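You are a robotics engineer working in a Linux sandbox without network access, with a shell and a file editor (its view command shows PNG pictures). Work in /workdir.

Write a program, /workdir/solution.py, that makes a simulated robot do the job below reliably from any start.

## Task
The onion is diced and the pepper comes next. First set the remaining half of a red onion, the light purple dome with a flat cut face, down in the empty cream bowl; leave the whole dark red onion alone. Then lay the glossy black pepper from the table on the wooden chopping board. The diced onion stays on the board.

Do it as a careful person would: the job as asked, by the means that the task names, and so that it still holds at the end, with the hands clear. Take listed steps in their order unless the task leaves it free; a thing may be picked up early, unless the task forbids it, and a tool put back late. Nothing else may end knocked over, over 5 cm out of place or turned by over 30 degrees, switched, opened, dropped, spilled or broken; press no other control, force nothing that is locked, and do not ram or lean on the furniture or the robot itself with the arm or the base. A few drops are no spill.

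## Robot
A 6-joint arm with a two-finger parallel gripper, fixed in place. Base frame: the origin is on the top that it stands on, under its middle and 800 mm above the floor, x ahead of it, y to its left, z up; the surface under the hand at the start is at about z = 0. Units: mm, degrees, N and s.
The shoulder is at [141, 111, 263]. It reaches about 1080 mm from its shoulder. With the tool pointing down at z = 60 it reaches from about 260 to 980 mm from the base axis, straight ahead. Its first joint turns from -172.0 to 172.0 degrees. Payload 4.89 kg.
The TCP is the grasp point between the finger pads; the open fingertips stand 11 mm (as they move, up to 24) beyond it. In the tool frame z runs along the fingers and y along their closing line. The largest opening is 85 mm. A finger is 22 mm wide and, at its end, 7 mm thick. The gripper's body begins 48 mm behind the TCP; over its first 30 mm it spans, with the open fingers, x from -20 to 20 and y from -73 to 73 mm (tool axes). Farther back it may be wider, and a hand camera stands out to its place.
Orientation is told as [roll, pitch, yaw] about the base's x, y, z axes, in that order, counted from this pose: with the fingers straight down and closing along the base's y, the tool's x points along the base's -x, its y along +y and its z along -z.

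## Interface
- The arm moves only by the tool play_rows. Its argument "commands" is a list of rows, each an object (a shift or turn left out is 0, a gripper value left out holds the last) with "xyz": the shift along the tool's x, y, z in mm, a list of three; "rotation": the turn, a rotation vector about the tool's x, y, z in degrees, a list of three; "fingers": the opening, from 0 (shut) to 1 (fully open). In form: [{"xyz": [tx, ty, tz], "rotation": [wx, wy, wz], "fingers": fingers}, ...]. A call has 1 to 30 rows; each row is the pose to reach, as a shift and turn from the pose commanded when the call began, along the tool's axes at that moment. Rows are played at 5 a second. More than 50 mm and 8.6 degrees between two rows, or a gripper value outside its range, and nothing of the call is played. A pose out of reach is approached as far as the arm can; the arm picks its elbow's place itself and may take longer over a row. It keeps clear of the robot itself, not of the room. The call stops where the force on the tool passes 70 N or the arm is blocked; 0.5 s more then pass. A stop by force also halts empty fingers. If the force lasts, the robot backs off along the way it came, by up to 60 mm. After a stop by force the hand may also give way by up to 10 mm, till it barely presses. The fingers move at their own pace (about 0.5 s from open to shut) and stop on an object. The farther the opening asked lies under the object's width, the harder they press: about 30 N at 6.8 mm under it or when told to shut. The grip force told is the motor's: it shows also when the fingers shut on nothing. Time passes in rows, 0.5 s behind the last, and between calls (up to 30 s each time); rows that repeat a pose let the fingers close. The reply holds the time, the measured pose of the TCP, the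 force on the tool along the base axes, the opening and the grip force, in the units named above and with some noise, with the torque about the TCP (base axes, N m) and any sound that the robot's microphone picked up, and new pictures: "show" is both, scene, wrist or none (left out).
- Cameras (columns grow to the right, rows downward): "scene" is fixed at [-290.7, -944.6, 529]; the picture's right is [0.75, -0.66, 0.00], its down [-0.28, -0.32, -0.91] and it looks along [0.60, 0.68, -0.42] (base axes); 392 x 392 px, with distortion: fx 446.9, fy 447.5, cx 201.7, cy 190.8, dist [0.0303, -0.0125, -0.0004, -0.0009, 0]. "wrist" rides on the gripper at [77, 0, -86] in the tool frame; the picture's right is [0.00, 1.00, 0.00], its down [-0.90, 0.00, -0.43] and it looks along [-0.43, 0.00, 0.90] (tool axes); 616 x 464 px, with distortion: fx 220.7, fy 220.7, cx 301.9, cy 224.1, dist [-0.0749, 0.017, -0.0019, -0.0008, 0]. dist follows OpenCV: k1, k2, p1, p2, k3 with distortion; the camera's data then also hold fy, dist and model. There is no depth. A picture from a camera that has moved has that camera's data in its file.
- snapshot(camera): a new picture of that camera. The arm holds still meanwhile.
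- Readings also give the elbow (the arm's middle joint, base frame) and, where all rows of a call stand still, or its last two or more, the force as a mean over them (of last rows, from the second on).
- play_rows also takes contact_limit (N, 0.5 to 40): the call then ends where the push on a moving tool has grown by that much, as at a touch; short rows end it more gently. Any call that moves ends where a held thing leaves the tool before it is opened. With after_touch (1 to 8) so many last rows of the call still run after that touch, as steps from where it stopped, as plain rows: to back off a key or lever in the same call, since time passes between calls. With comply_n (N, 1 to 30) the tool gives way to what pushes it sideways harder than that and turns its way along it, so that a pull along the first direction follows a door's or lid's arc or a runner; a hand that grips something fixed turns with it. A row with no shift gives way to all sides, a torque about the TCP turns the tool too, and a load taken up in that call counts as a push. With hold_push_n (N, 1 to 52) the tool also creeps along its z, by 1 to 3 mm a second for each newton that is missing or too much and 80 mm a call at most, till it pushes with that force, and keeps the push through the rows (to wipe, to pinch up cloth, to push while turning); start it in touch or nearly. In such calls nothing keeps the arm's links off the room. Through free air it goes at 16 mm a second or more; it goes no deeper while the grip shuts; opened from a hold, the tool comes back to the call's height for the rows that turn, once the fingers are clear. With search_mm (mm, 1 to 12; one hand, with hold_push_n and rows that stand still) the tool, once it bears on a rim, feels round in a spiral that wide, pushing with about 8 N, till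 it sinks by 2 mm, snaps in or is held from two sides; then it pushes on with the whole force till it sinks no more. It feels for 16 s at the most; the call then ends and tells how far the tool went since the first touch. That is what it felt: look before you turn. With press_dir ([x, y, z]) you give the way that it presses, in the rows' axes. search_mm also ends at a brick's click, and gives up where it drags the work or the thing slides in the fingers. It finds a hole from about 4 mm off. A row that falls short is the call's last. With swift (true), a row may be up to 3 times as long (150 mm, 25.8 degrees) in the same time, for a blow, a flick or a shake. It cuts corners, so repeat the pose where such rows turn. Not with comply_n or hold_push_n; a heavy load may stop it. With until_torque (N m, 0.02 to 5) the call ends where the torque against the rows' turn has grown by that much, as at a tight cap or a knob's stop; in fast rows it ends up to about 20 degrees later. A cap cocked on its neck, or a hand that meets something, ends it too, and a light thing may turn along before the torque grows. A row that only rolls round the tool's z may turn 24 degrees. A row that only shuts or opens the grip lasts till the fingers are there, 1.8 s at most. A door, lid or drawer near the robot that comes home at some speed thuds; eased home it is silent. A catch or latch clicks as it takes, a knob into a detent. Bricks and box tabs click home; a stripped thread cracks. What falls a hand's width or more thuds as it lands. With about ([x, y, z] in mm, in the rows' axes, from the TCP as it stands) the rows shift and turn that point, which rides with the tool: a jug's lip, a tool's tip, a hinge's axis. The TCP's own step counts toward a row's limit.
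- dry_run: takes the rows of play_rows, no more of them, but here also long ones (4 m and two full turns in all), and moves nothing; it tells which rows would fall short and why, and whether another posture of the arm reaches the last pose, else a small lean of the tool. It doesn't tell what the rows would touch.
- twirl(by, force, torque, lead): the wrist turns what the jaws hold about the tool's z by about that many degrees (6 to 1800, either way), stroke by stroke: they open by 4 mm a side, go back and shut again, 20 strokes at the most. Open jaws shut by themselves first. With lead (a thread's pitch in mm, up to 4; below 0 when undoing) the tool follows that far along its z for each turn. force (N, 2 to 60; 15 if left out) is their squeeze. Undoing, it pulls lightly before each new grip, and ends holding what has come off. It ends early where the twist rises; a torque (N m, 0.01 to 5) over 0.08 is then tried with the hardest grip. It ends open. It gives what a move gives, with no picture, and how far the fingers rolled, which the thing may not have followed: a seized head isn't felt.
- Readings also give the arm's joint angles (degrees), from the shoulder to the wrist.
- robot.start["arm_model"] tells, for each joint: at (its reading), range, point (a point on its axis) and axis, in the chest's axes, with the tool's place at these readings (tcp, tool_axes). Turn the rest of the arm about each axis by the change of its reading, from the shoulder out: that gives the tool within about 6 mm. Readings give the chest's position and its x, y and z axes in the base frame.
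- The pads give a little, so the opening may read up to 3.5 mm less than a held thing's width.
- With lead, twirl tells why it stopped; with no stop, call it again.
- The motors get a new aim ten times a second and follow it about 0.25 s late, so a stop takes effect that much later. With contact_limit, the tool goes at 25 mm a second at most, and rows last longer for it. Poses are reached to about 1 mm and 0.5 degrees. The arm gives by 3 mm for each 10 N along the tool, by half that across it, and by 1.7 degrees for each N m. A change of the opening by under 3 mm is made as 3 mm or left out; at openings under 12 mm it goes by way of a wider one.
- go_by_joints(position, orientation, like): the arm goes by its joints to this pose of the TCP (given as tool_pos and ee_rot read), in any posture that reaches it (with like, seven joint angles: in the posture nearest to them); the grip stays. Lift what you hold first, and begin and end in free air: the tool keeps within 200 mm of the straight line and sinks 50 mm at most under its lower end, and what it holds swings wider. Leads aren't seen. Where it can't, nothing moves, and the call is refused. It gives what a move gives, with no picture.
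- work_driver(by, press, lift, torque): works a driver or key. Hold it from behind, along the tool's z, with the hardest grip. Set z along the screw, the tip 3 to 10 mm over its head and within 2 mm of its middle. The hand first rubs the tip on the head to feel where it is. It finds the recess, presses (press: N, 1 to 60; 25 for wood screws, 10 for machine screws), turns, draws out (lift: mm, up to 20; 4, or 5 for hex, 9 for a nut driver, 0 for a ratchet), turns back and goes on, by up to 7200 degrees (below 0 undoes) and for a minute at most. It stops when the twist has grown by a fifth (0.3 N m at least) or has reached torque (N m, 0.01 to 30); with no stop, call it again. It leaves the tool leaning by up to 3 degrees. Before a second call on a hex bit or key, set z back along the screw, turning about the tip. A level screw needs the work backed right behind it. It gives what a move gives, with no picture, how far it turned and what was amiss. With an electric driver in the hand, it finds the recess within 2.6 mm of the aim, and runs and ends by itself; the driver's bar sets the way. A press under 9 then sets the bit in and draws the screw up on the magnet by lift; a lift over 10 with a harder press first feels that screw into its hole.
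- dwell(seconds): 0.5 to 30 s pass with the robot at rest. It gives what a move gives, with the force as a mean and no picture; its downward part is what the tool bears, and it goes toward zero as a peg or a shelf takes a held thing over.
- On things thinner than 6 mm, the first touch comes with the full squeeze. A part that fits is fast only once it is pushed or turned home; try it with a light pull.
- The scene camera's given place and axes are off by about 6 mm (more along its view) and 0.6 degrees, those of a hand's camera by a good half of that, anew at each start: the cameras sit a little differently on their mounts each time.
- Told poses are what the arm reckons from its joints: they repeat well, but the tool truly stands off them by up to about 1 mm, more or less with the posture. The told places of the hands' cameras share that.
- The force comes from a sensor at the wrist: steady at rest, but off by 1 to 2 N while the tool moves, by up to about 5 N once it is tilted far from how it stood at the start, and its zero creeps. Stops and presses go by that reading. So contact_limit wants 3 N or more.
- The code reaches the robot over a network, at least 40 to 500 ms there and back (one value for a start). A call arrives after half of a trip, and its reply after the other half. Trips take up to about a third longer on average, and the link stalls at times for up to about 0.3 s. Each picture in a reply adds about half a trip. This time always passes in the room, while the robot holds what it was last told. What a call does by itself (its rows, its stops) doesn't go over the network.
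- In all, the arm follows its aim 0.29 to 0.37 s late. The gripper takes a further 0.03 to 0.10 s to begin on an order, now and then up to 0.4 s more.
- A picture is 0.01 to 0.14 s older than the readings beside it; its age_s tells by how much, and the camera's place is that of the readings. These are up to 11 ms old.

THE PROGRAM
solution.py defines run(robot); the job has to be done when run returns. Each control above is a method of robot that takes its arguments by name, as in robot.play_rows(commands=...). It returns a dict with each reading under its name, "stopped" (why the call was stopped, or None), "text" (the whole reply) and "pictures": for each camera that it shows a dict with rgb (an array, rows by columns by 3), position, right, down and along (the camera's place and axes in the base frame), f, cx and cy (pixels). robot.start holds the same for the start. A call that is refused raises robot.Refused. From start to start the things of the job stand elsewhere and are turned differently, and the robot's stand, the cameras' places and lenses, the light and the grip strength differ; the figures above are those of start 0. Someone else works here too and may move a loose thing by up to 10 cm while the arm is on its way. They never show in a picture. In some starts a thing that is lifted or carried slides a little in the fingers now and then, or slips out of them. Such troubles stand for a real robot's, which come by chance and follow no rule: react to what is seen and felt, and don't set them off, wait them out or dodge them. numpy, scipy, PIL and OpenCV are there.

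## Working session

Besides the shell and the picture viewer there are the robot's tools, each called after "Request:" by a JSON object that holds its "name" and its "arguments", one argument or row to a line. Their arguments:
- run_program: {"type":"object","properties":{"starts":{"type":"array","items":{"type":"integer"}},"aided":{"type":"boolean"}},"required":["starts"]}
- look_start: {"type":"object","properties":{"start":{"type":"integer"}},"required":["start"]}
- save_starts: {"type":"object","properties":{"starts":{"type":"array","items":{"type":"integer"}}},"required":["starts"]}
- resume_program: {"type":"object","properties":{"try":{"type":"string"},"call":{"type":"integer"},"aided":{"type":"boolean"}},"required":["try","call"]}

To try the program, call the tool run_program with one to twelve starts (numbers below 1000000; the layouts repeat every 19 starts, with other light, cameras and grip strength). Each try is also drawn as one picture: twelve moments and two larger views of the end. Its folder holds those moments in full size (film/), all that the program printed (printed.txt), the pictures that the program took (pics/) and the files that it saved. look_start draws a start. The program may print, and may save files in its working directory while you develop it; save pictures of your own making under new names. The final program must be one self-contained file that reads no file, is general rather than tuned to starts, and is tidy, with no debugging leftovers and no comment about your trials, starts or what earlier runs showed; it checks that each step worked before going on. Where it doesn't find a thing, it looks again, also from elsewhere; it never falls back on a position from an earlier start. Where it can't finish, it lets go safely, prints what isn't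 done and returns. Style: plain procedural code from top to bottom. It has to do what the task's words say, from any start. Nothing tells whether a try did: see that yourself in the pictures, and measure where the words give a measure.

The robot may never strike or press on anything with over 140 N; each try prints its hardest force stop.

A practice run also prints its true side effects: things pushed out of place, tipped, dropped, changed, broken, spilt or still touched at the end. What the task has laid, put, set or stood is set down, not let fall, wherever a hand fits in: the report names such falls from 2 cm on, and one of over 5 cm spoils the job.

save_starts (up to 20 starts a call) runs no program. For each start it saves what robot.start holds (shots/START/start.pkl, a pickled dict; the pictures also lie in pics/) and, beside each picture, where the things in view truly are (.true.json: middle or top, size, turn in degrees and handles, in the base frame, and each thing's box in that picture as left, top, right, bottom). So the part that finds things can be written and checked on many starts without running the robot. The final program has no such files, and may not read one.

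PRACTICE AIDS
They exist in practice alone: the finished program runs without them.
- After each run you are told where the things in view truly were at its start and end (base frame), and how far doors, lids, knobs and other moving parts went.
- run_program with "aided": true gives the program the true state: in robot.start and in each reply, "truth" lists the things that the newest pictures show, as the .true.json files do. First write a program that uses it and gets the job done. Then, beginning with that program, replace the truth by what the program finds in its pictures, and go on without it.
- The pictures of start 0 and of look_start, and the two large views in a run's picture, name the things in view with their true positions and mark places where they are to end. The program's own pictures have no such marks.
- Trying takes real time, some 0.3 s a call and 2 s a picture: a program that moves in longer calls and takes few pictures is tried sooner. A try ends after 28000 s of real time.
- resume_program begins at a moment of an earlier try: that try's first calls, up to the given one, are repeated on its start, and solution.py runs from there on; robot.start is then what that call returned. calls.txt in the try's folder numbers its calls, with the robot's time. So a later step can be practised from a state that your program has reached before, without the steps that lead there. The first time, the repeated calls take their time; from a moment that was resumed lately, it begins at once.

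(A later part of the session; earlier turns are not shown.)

View /workdir/dev/sc0.png

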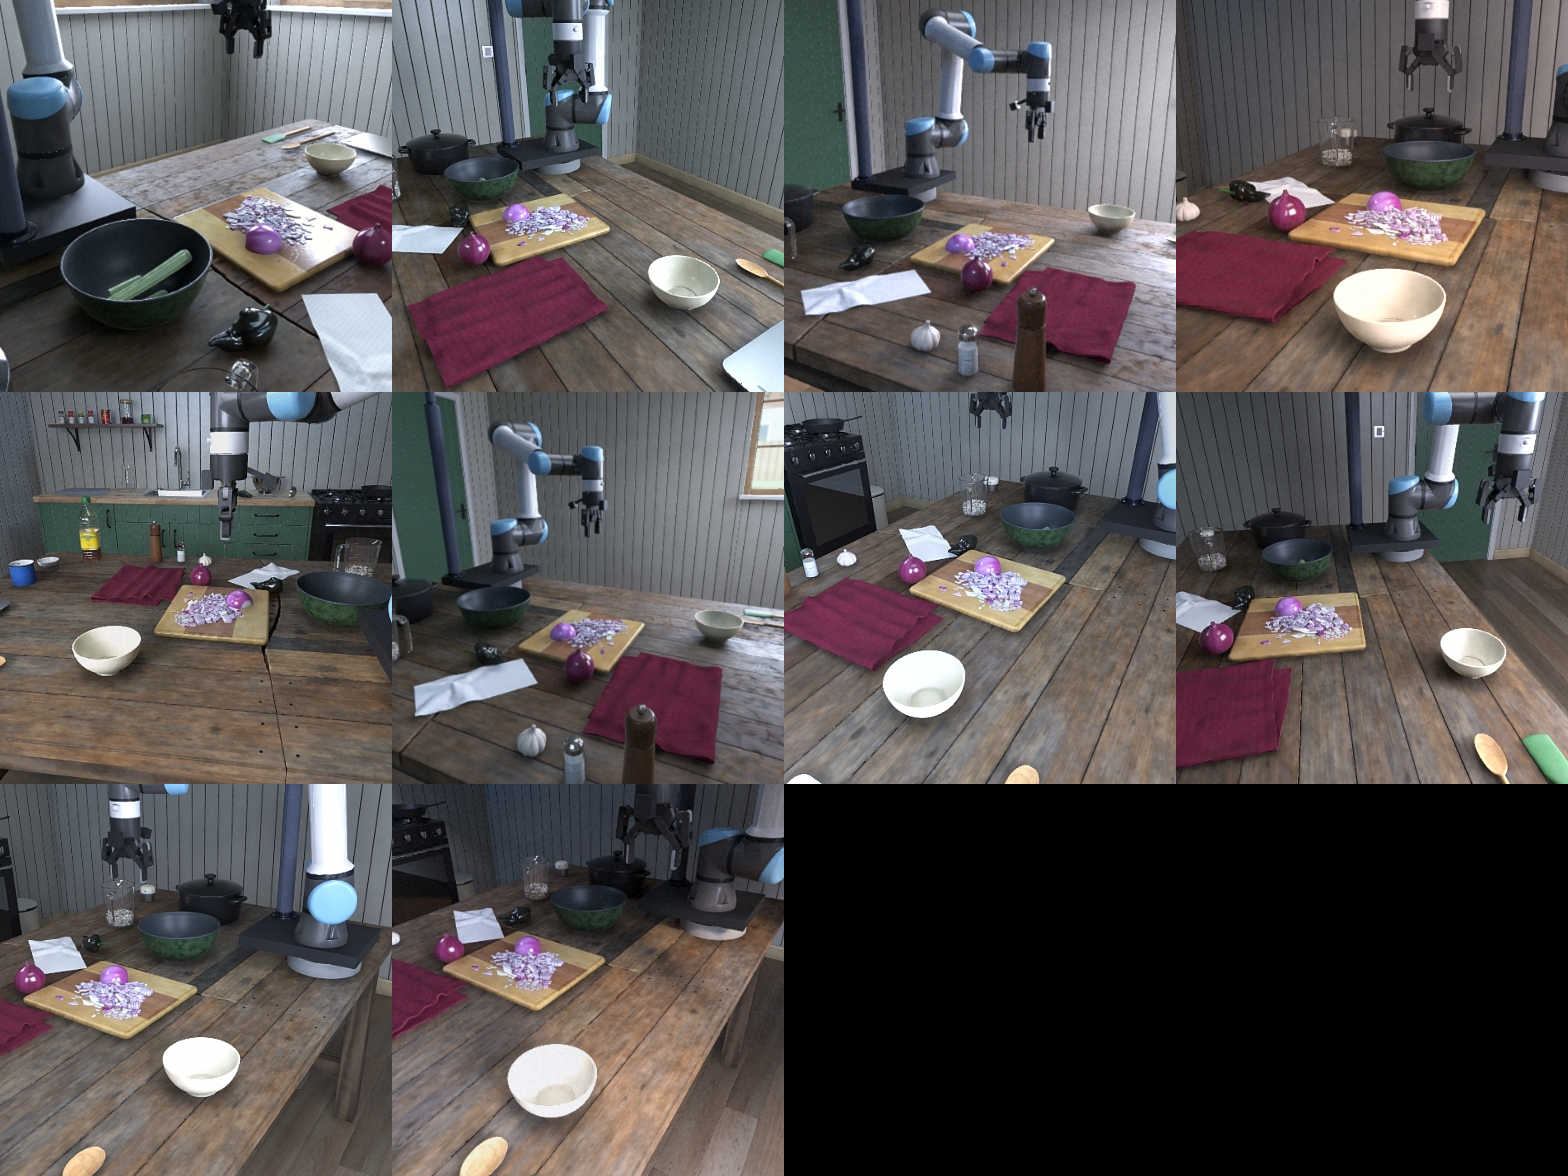

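View /workdir/dev/wr0.png

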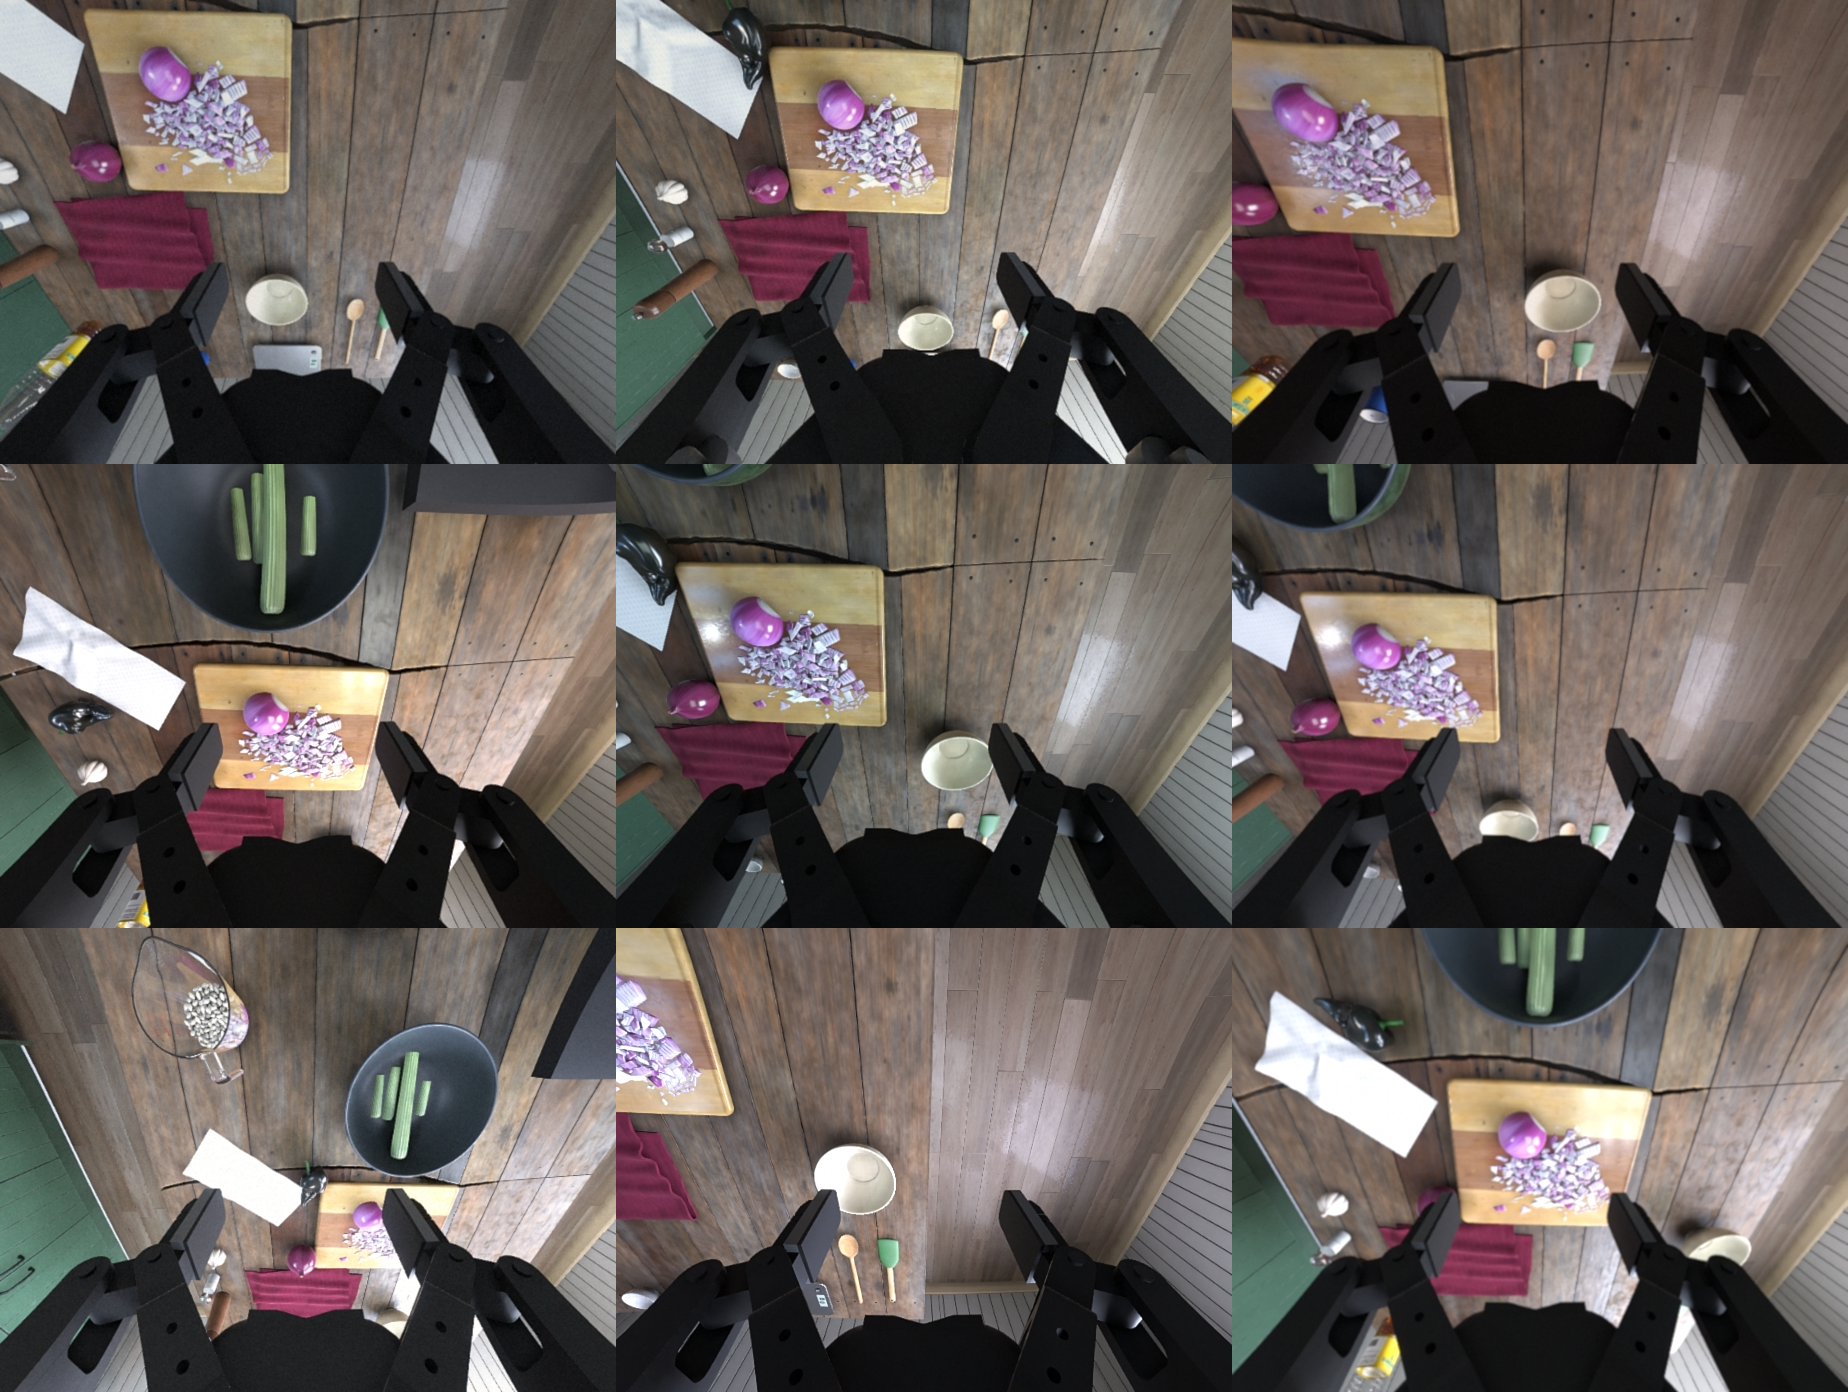

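View /workdir/dev/sc1.png

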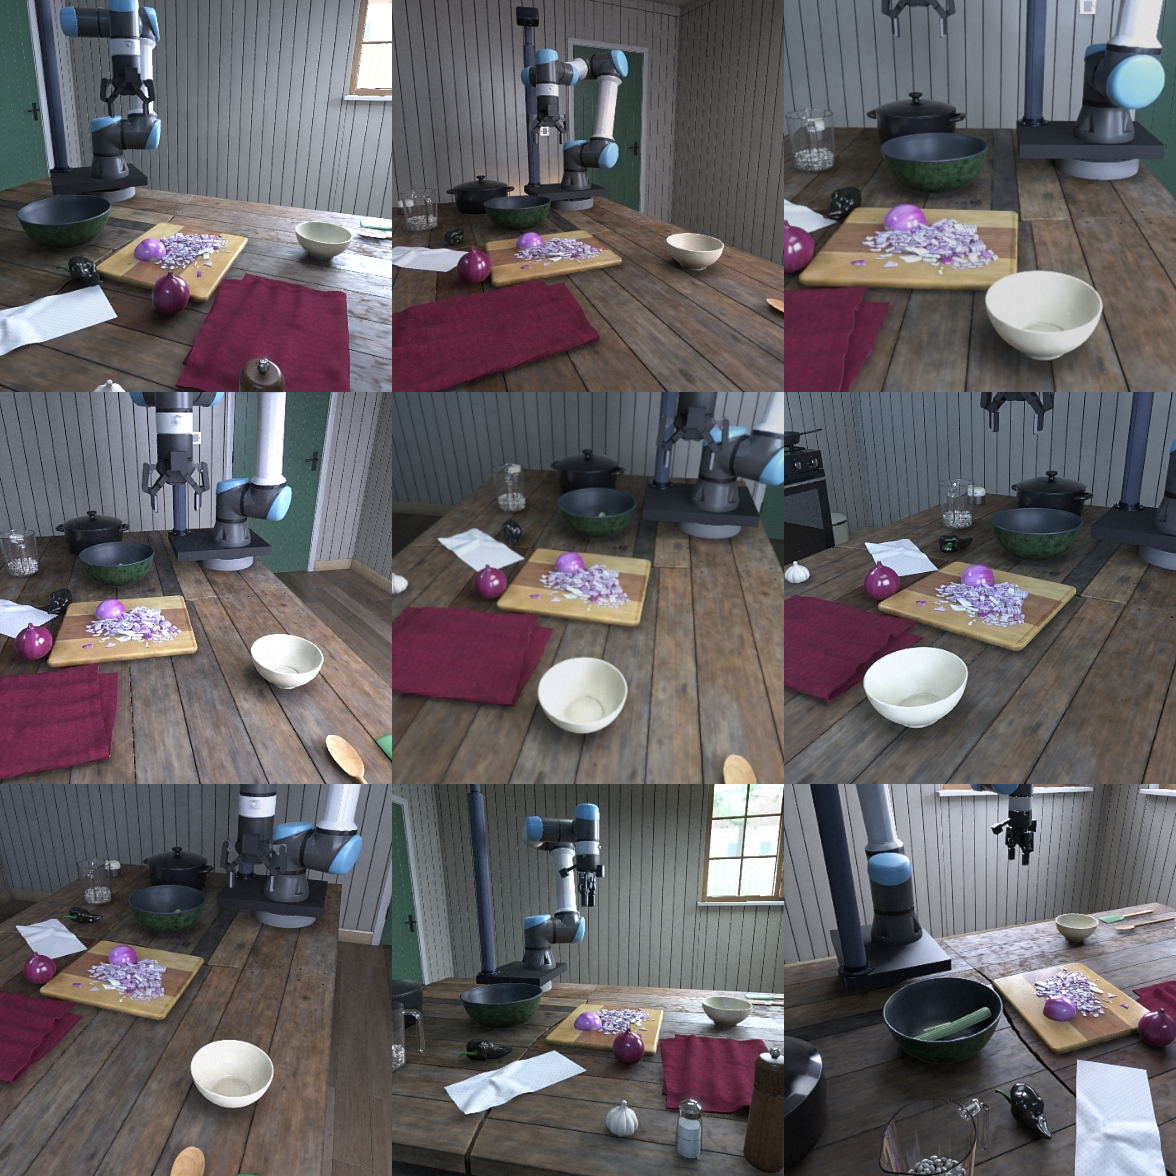

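View /workdir/dev/wr1.png

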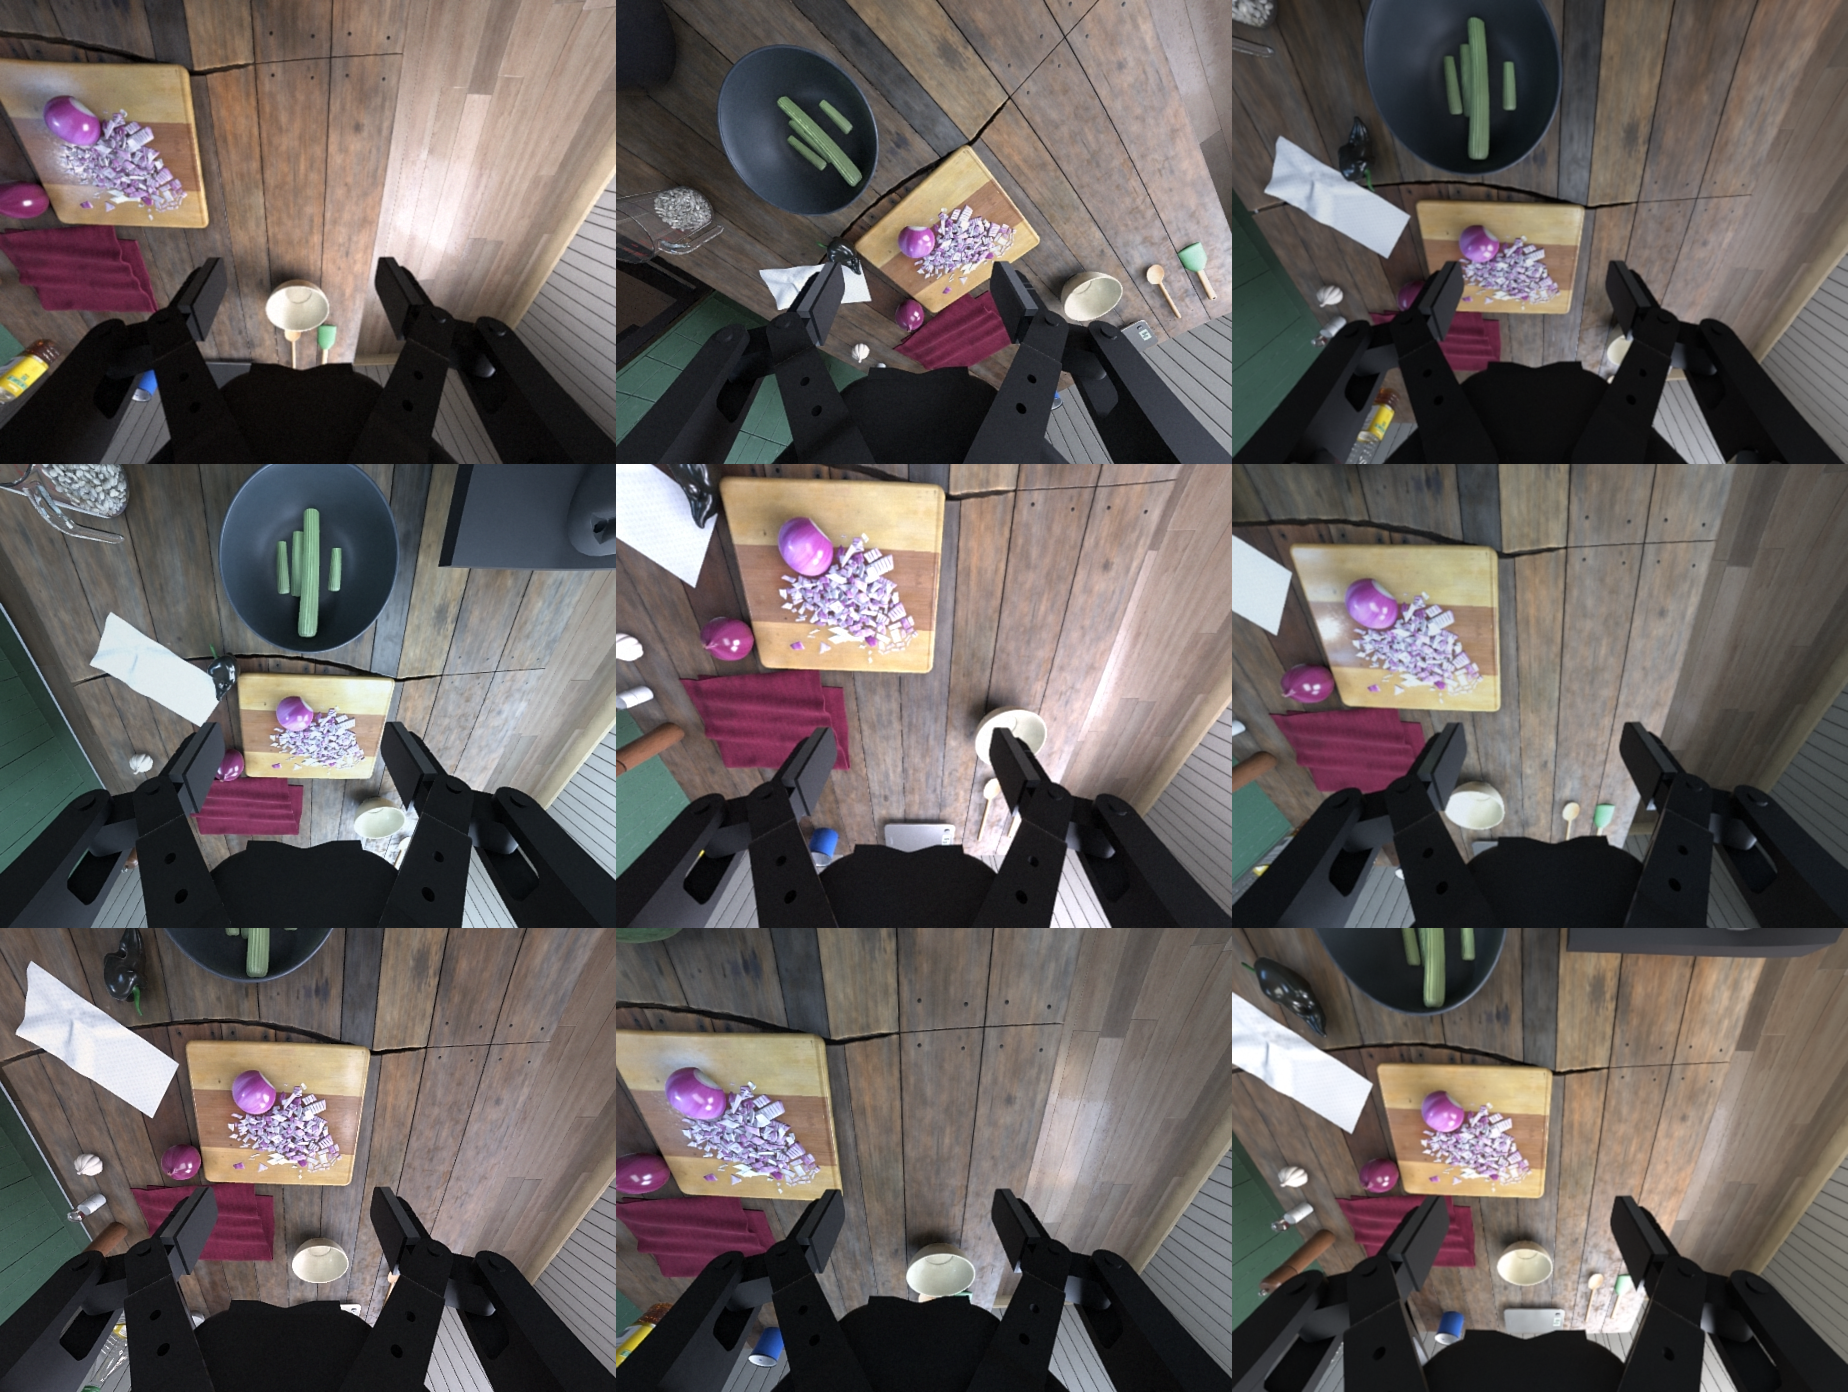

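```bash
cd /workdir; cat > dev/lib.py <<'E'
import numpy as np, cv2, pickle
from scipy.spatial.transform import Rotation as Rot
DOWN = np.diag([-1.0, 1.0, -1.0])
CAM = np.array([77.0, 0.0, -86.0])
def pose_of(r):
    return np.array(r["tool_pos"], float), Rot.from_euler("xyz", r["ee_rot"], degrees=True).as_matrix() @ DOWN
def frame(yaw, lean=0.0):
    return Rot.from_euler("yz", [-lean, yaw], degrees=True).as_matrix() @ DOWN
def rows_to(r, p, R, step=45.0, turn=8.0, fingers=None):
    p0, R0 = pose_of(r)
    d = R0.T @ (np.array(p, float) - p0)
    w = Rot.from_matrix(R0.T @ R).as_rotvec(degrees=True)
    n = int(max(1, np.ceil(np.linalg.norm(d) / step), np.ceil(np.linalg.norm(w) / turn)))
    rows = [{"xyz": (d * k / n).tolist(), "rotation": (w * k / n).tolist()} for k in range(1, n + 1)]
    if fingers is not None:
        for q in rows: q["fingers"] = fingers
    return rows
def go(robot, r, p, R, step=45.0, **kw):
    while True:
        rows = rows_to(r, p, R, step)
        if len(rows) <= 29:
            return robot.play_rows(commands=rows + rows[-1:], **kw)
        r = robot.play_rows(commands=rows[:29])
E
cat dev/lib.py > solution.py; cat >> solution.py <<'E'
def run(robot):
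    r = robot.start
    T = {t["name"]: t for t in r["truth"]}
    on, pe, bo = T["onion half"], T["poblano pepper"], T["cereal bowl"]
    bd = np.array(T["chopping board"]["top"])
    def camat(r, c, R):
        r = go(robot, r, np.array(c) - R @ CAM, R, show="wrist")
        print(r["tool_pos"], r["ee_rot"], r["joint angles"], r["stopped"])
        return r
    az = np.degrees(np.arctan2(bd[1], bd[0]))
    r = camat(r, [bd[0], bd[1], 560], frame(az, -25))
    print(r["text"]); print(r.keys())
    o = np.array(on["centre"])
    y = on["yaw"] - 90
    r = camat(r, [o[0], o[1], 300], frame(y, 0))
    r = camat(r, [o[0], o[1], 190], frame(y, 0))
    r = go(robot, r, [o[0], o[1], 110], frame(y), show="wrist")
    r = go(robot, r, [o[0], o[1], 200], frame(y))
    p = np.array(pe["centre"])
    y = (pe["yaw"] - az + 90) % 180 - 90 + az
    r = camat(r, [p[0], p[1], 300], frame(y, 0))
    r = camat(r, [p[0], p[1], 200], frame(y, 0))
    r = go(robot, r, [p[0], p[1], 120], frame(y), show="wrist")
    r = go(robot, r, [p[0], p[1], 250], frame(y))
    b = np.array(bo["centre"])
    az = np.degrees(np.arctan2(b[1], b[0]))
    for lean in (0, 5, 10, 15, 20):
        for z in (30, 150):
            d = robot.dry_run(commands=rows_to(r, [b[0], b[1], z], frame(az, lean), 100, 20))
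            print(lean, z, d)
    r = go(robot, r, [b[0], b[1], 160], frame(az, 22), show="wrist")
    print(r["tool_pos"], r["ee_rot"], r["joint angles"], r["stopped"])
    r = go(robot, r, [b[0], b[1], 100], frame(az, 22), show="both")
    print(r["tool_pos"], r["ee_rot"], r["joint angles"], r["stopped"])
E
```

```text
(no output)
```

Request:
{"name": "run_program", "arguments": {
  "starts": [6],
  "aided": true
}}

```text
start 6: the program ran to its end; ended at 23 s after 21 calls; force stops 0; side effects: none; picture: runs/002_start6/film.png
truly, at the start (base frame, mm): onion half middle [498.0, -449.0, 38.0], turned 131.0 degrees; cereal bowl middle [992.0, -294.0, 34.0], turned -154.0 degrees; poblano pepper middle [399.0, -591.0, 26.0], turned -179.0 degrees; chopping board top [559.0, -406.0, 18.0], turned -180.0 degrees; measuring jug middle [80.0, -760.0, 73.0], turned 20.0 degrees; enamel bowl middle [206.0, -421.0, 49.0], turned -180.0 degrees; celery stick middle [217.0, -418.0, 38.0], turned 178.0 degrees; celery stick middle [203.0, -466.0, 8.0], turned -179.0 degrees; celery stick middle [198.0, -438.0, 8.0], turned 179.0 degrees; celery stick middle [206.0, -370.0, 8.0], turned 178.0 degrees; paper towel middle [411.0, -750.0, 2.0], its own corners [[442.0, -597.0, 0.0], [272.0, -818.0, 1.0], [381.0, -902.0, 10.0], [552.0, -683.0, 0.0]], 100% lying open; casserole lid middle [-170.0, -520.0, 135.0], turned -100.0 degrees
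truly, at the end (base frame, mm): onion half middle [498.0, -449.0, 38.0], turned 131.0 degrees; cereal bowl middle [992.0, -294.0, 34.0], turned -154.0 degrees; chopping board top [559.0, -406.0, 18.0], turned -180.0 degrees; wooden spoon middle [1170.0, -60.0, 8.0], turned 180.0 degrees; kitchen scale middle [1295.0, -260.0, 9.0], turned 180.0 degrees; red towel middle [858.0, -610.0, 7.0], its own corners [[712.0, -472.0, 3.0], [755.0, -427.0, 4.0], [726.0, -750.0, 3.0], [735.0, -798.0, 5.0]], 53% lying open; onion piece middle [651.0, -356.0, 21.0], turned -180.0 degrees; onion piece middle [645.0, -331.0, 20.0], turned 121.0 degrees; onion piece middle [641.0, -308.0, 20.0], turned -43.0 degrees; onion piece middle [647.0, -382.0, 22.0], turned 180.0 degrees; onion piece middle [643.0, -382.0, 28.0], turned -180.0 degrees; onion piece middle [633.0, -365.0, 30.0], turned -176.0 degrees; onion piece middle [640.0, -397.0, 34.0], turned 179.0 degrees; silicone spatula middle [1170.0, 40.0, 7.0], turned -180.0 degrees; onion piece middle [645.0, -414.0, 23.0], turned 180.0 degrees; onion piece middle [623.0, -310.0, 21.0], turned 180.0 degrees
truly, parts that move: kitchen scale tare button slides from 0 (shut) to 2 (open) mm: -0 at the start, -0 to -0 on the way, -0 at the end
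0, -449.0, 38.0], 'size': [76.0, 85.0, 41.0], 'yaw': 131.0, 'tilt': 0, 'foot_top_z': [18.0, 59.0]}, {'name': 'cereal bowl', 'centre': [992.0, -294.0, 34.0], 'size': [150.0, 148.0, 68.0], 'yaw': -154.0, 'tilt': 0, 'foot_top_z': [0.0, 68.0]}, {'name': 'poblano pepper', 'centre': [399.0, -591.0, 26.0], 'size': [136.0, 63.0, 51.0], 'yaw': -179.0, 'tilt': 1, 'foot_top_z': [-1.0, 52.0]}, {'name': 'chopping board', 'top': [559.0, -406.0, 18.0], 'size': [280.0, 320.0], 'yaw': -180.0}, {'name': 'onion piece', 'centre': [543.0, -486.0, 21.0], 'size': [13.0, 25.0, 6.0], 'yaw': -180.0, 'tilt': 0, 'foot_top_z': [18.0, 24.0]}, {'name': 'paper towel', 'centre': [411.0, -750.0, 2.0], 'corners': [[381.0, -902.0, 10.0], [552.0, -683.0, 0.0], [442.0, -597.0, 0.0], [272.0, -818.0, 1.0]], 'top_z': 10.0, 'own_corners': [[442.0, -597.0, 0.0], [272.0, -818.0, 1.0], [381.0, -902.0, 10.0], [552.0, -683.0, 0.0]], 'lies_open': 1.0}, {'name': 'onion piece', 'centre': [553.0, -471.0, 28.0], 'size': [13.0, 21.0, 4.0], 'yaw': 179.0, 'tilt': 18, 'foot_top_z': [23.0, 33.0]}, {'name': 'onion piece', 'centre': [567.0, -502.0, 21.0], 'size': [18.0, 13.0, 5.0], 'yaw': -180.0, 'tilt': 0, 'foot_top_z': [18.0, 23.0]}, {'name': 'onion piece', 'centre': [561.0, -491.0, 21.0], 'size': [11.0, 6.0, 5.0], 'yaw': -180.0, 'tilt': 0, 'foot_top_z': [18.0, 23.0]}, {'name': 'onion piece', 'centre': [560.0, -479.0, 22.0], 'size': [9.0, 17.0, 9.0], 'yaw': 180.0, 'tilt': 0, 'foot_top_z': [18.0, 27.0]}, {'name': 'onion piece', 'centre': [568.0, -473.0, 29.0], 'size': [17.0, 16.0, 4.0], 'yaw': 179.0, 'tilt': 1, 'foot_top_z': [26.0, 31.0]}, {'name': 'onion piece', 'centre': [567.0, -479.0, 22.0], 'size': [7.0, 17.0, 9.0], 'yaw': 180.0, 'tilt': 0, 'foot_top_z': [18.0, 27.0]}, {'name': 'onion piece', 'centre': [573.0, -478.0, 22.0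], 'size': [7.0, 17.0, 9.0], 'yaw': 180.0, 'tilt': 0, 'foot_top_z': [18.0, 27.0]}, {'name': 'onion piece', 'centre': [586.0, -499.0, 22.0], 'size': [13.0, 21.0, 7.0], 'yaw': 180.0, 'tilt': 0, 'foot_top_z': [18.0, 25.0]}, {'name': 'onion piece', 'centre': [580.0, -478.0, 22.0], 'size': [11.0, 17.0, 9.0], 'yaw': 180.0, 'tilt': 0, 'foot_top_z': [18.0, 27.0]}, {'name': 'onion piece', 'centre': [587.0, -458.0, 26.0], 'size': [17.0, 19.0, 3.0], 'yaw': -180.0, 'tilt': 8, 'foot_top_z': [23.0, 29.0]}], 'pictures': {}}
[991.4, -292.8, 158.7] [-0.2, -21.8, -16.6] [-26.2, 69.1, 0.0, 30.8, 121.5, 86.6, -8.9] None
[992.2, -294.4, 99.9] [0.2, -22.2, -16.2] [-26.4, 72.5, 0.0, 32.8, 127.2, 85.9, -9.5] None
```

```bash
cd /workdir; ls runs runs/002_start6 runs/002_start6/pics; sed -e "s/'truth': .*//" runs/002_start6/printed.txt | cut -c1-420 | head -50; cat runs/002_start6/calls.txt | cut -c1-150 | head -8
cat > dev/sheet.py <<'E'
import sys, cv2, numpy as np
out,n,scale=sys.argv[1],int(sys.argv[2]),float(sys.argv[3])
l=[cv2.imread(f) for f in sys.argv[4:]]
h=max(i.shape[0] for i in l); w=max(i.shape[1] for i in l)
l=[cv2.copyMakeBorder(i,0,h-i.shape[0],0,w-i.shape[1],0) for i in l]
while len(l)%n: l.append(np.zeros_like(l[0]))
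im=np.vstack([np.hstack(l[i:i+n]) for i in range(0,len(l),n)])
cv2.imwrite(out,cv2.resize(im,None,fx=scale,fy=scale,interpolation=cv2.INTER_AREA if scale<1 else cv2.INTER_CUBIC))
E
python3 dev/sheet.py dev/a.png 3 1 $(ls runs/002_start6/pics/*wrist.png | tail -9)
```

```text
runs:
002_start6

runs/002_start6:
calls.txt
film
film.png
pics
printed.txt
solution.py

runs/002_start6/pics:
000_scene.json
000_scene.png
000_wrist.json
000_wrist.png
001_wrist.json
001_wrist.png
002_wrist.json
002_wrist.png
004_wrist.json
004_wrist.png
005_wrist.json
005_wrist.png
007_wrist.json
007_wrist.png
009_wrist.json
009_wrist.png
010_wrist.json
010_wrist.png
023_wrist.json
023_wrist.png
024_scene.json
024_scene.png
024_wrist.json
024_wrist.png
[586.0, -425.1, 449.7] [0.1, 25.0, -36.0] [-48.5, 49.6, 0.0, 14.5, 39.6, 95.2, -11.4] None
clock: 2.9
tool_pos: [586.0, -425.1, 449.7]
ee_rot: [0.1, 25.0, -36.0]
contact_force: [-0.3, -0.5, 0.8]
moment: [0.05, -0.1, -0.03]
opening: 85.2
grasp_force: 0.1
joint angles: [-48.5, 49.6, 0.0, 14.5, 39.6, 95.2, -11.4]
elbow: [280.0, -237.7, 539.1]
joints allow a turn about the tool's z of: [180.0, -160.0]
chest position: [0.2, -0.1, 262.8]
chest axes: [[1.0, 0.0001, 0.0], [-0.0001, 1.0, 0.0], [0.0, 0.0, 1.0]]
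dict_keys(['stopped', 'text', 'clock', 'tool_pos', 'ee_rot', 'contact_force', 'moment', 'opening', 'grasp_force', 'joint angles', 'elbow', "joints allow a turn about the tool's z of", 'chest position', 'chest axes', 'truth', 'pictures'])
[555.6, -399.8, 213.9] [-0.1, 0.2, 41.1] [-51.0, 25.1, 0.0, 94.2, 119.4, 90.1, -92.1] None
[556.2, -397.4, 103.6] [0.1, -0.3, 41.1] [-51.0, 33.9, 0.0, 99.6, 133.4, 89.7, -92.1] None
[475.7, -590.3, 212.9] [0.4, -0.2, 1.1] [-65.6, 35.9, 0.0, 77.0, 112.6, 89.7, -66.7] None
[476.1, -589.6, 114.0] [-0.2, 0.1, 1.2] [-65.4, 42.2, 0.0, 82.3, 124.7, 90.2, -66.6] None
0 30 {'stopped': None, 'text': 'would fall short: row 7 (row 7: joint 3 at its end (1 is at the shoulder); short by 75.0 mm and 2.0 degrees; no clear posture reaches the last pose from here)', 'would fall short': 'row 7 (row 7: joint 3 at its end (1 is at the shoulder); short by 75.0 mm and 2.0 degrees; no clear posture reaches the last pose from here)', 
0 150 {'stopped': None, 'text': 'would fall short: row 7 (row 7: joint 3 at its end (1 is at the shoulder); short by 89.0 mm and 2.0 degrees; no clear posture reaches the last pose from here)', 'would fall short': 'row 7 (row 7: joint 3 at its end (1 is at the shoulder); short by 89.0 mm and 2.0 degrees; no clear posture reaches the last pose from here)', 
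5 30 {'stopped': None, 'text': 'would fall short: row 7 (row 7: joint 3 at its end (1 is at the shoulder); short by 44.0 mm and 1.0 degrees; no clear posture reaches the last pose from here; it does with the tool turned by [-8.0, -29.0, 0.0] degrees about the base axes)', 'would fall short': 'row 7 (row 7: joint 3 at its end (1 is at the shoulder); short by 44.0 mm and 1.0 degrees; no clear posture reaches the last p
5 150 {'stopped': None, 'text': 'would fall short: row 7 (row 7: joint 3 at its end (1 is at the shoulder); short by 58.0 mm and 1.0 degrees; no clear posture reaches the last pose from here; it does with the tool turned by [-8.0, -29.0, 0.0] degrees about the base axes)', 'would fall short': 'row 7 (row 7: joint 3 at its end (1 is at the shoulder); short by 58.0 mm and 1.0 degrees; no clear posture reaches the last 
10 30 {'stopped': None, 'text': 'would fall short: row 7 (row 7: joint 3 at its end (1 is at the shoulder); short by 13.0 mm and 0.0 degrees; no clear posture reaches the last pose from here; it does with the tool turned by [-8.0, -29.0, 0.0] degrees about the base axes)', 'would fall short': 'row 7 (row 7: joint 3 at its end (1 is at the shoulder); short by 13.0 mm and 0.0 degrees; no clear posture reaches the last 
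10 150 {'stopped': None, 'text': 'would fall short: row 7 (row 7: joint 3 at its end (1 is at the shoulder); short by 25.0 mm and 1.0 degrees; no clear posture reaches the last pose from here; it does with the tool turned by [-8.0, -29.0, 0.0] degrees about the base axes)', 'would fall short': 'row 7 (row 7: joint 3 at its end (1 is at the shoulder); short by 25.0 mm and 1.0 degrees; no clear posture reaches the last
15 30 {'stopped': None, 'text': 'every row is in reach', 'every row is in reach': '', 
15 150 {'stopped': None, 'text': 'every row is in reach', 'every row is in reach': '', 
20 30 {'stopped': None, 'text': 'every row is in reach', 'every row is in reach': '', 
20 150 {'stopped': None, 'text': 'every row is in reach', 'every row is in reach': '', 
[991.4, -292.8, 158.7] [-0.2, -21.8, -16.6] [-26.2, 69.1, 0.0, 30.8, 121.5, 86.6, -8.9] None
[992.2, -294.4, 99.9] [0.2, -22.2, -16.2] [-26.4, 72.5, 0.0, 32.8, 127.2, 85.9, -9.5] None
1 2.9 s play_rows
2 6.1 s play_rows
3 7.7 s play_rows
4 9.1 s play_rows
5 10.4 s play_rows
6 12.6 s play_rows
7 14.2 s play_rows
8 15.5 s play_rows
```

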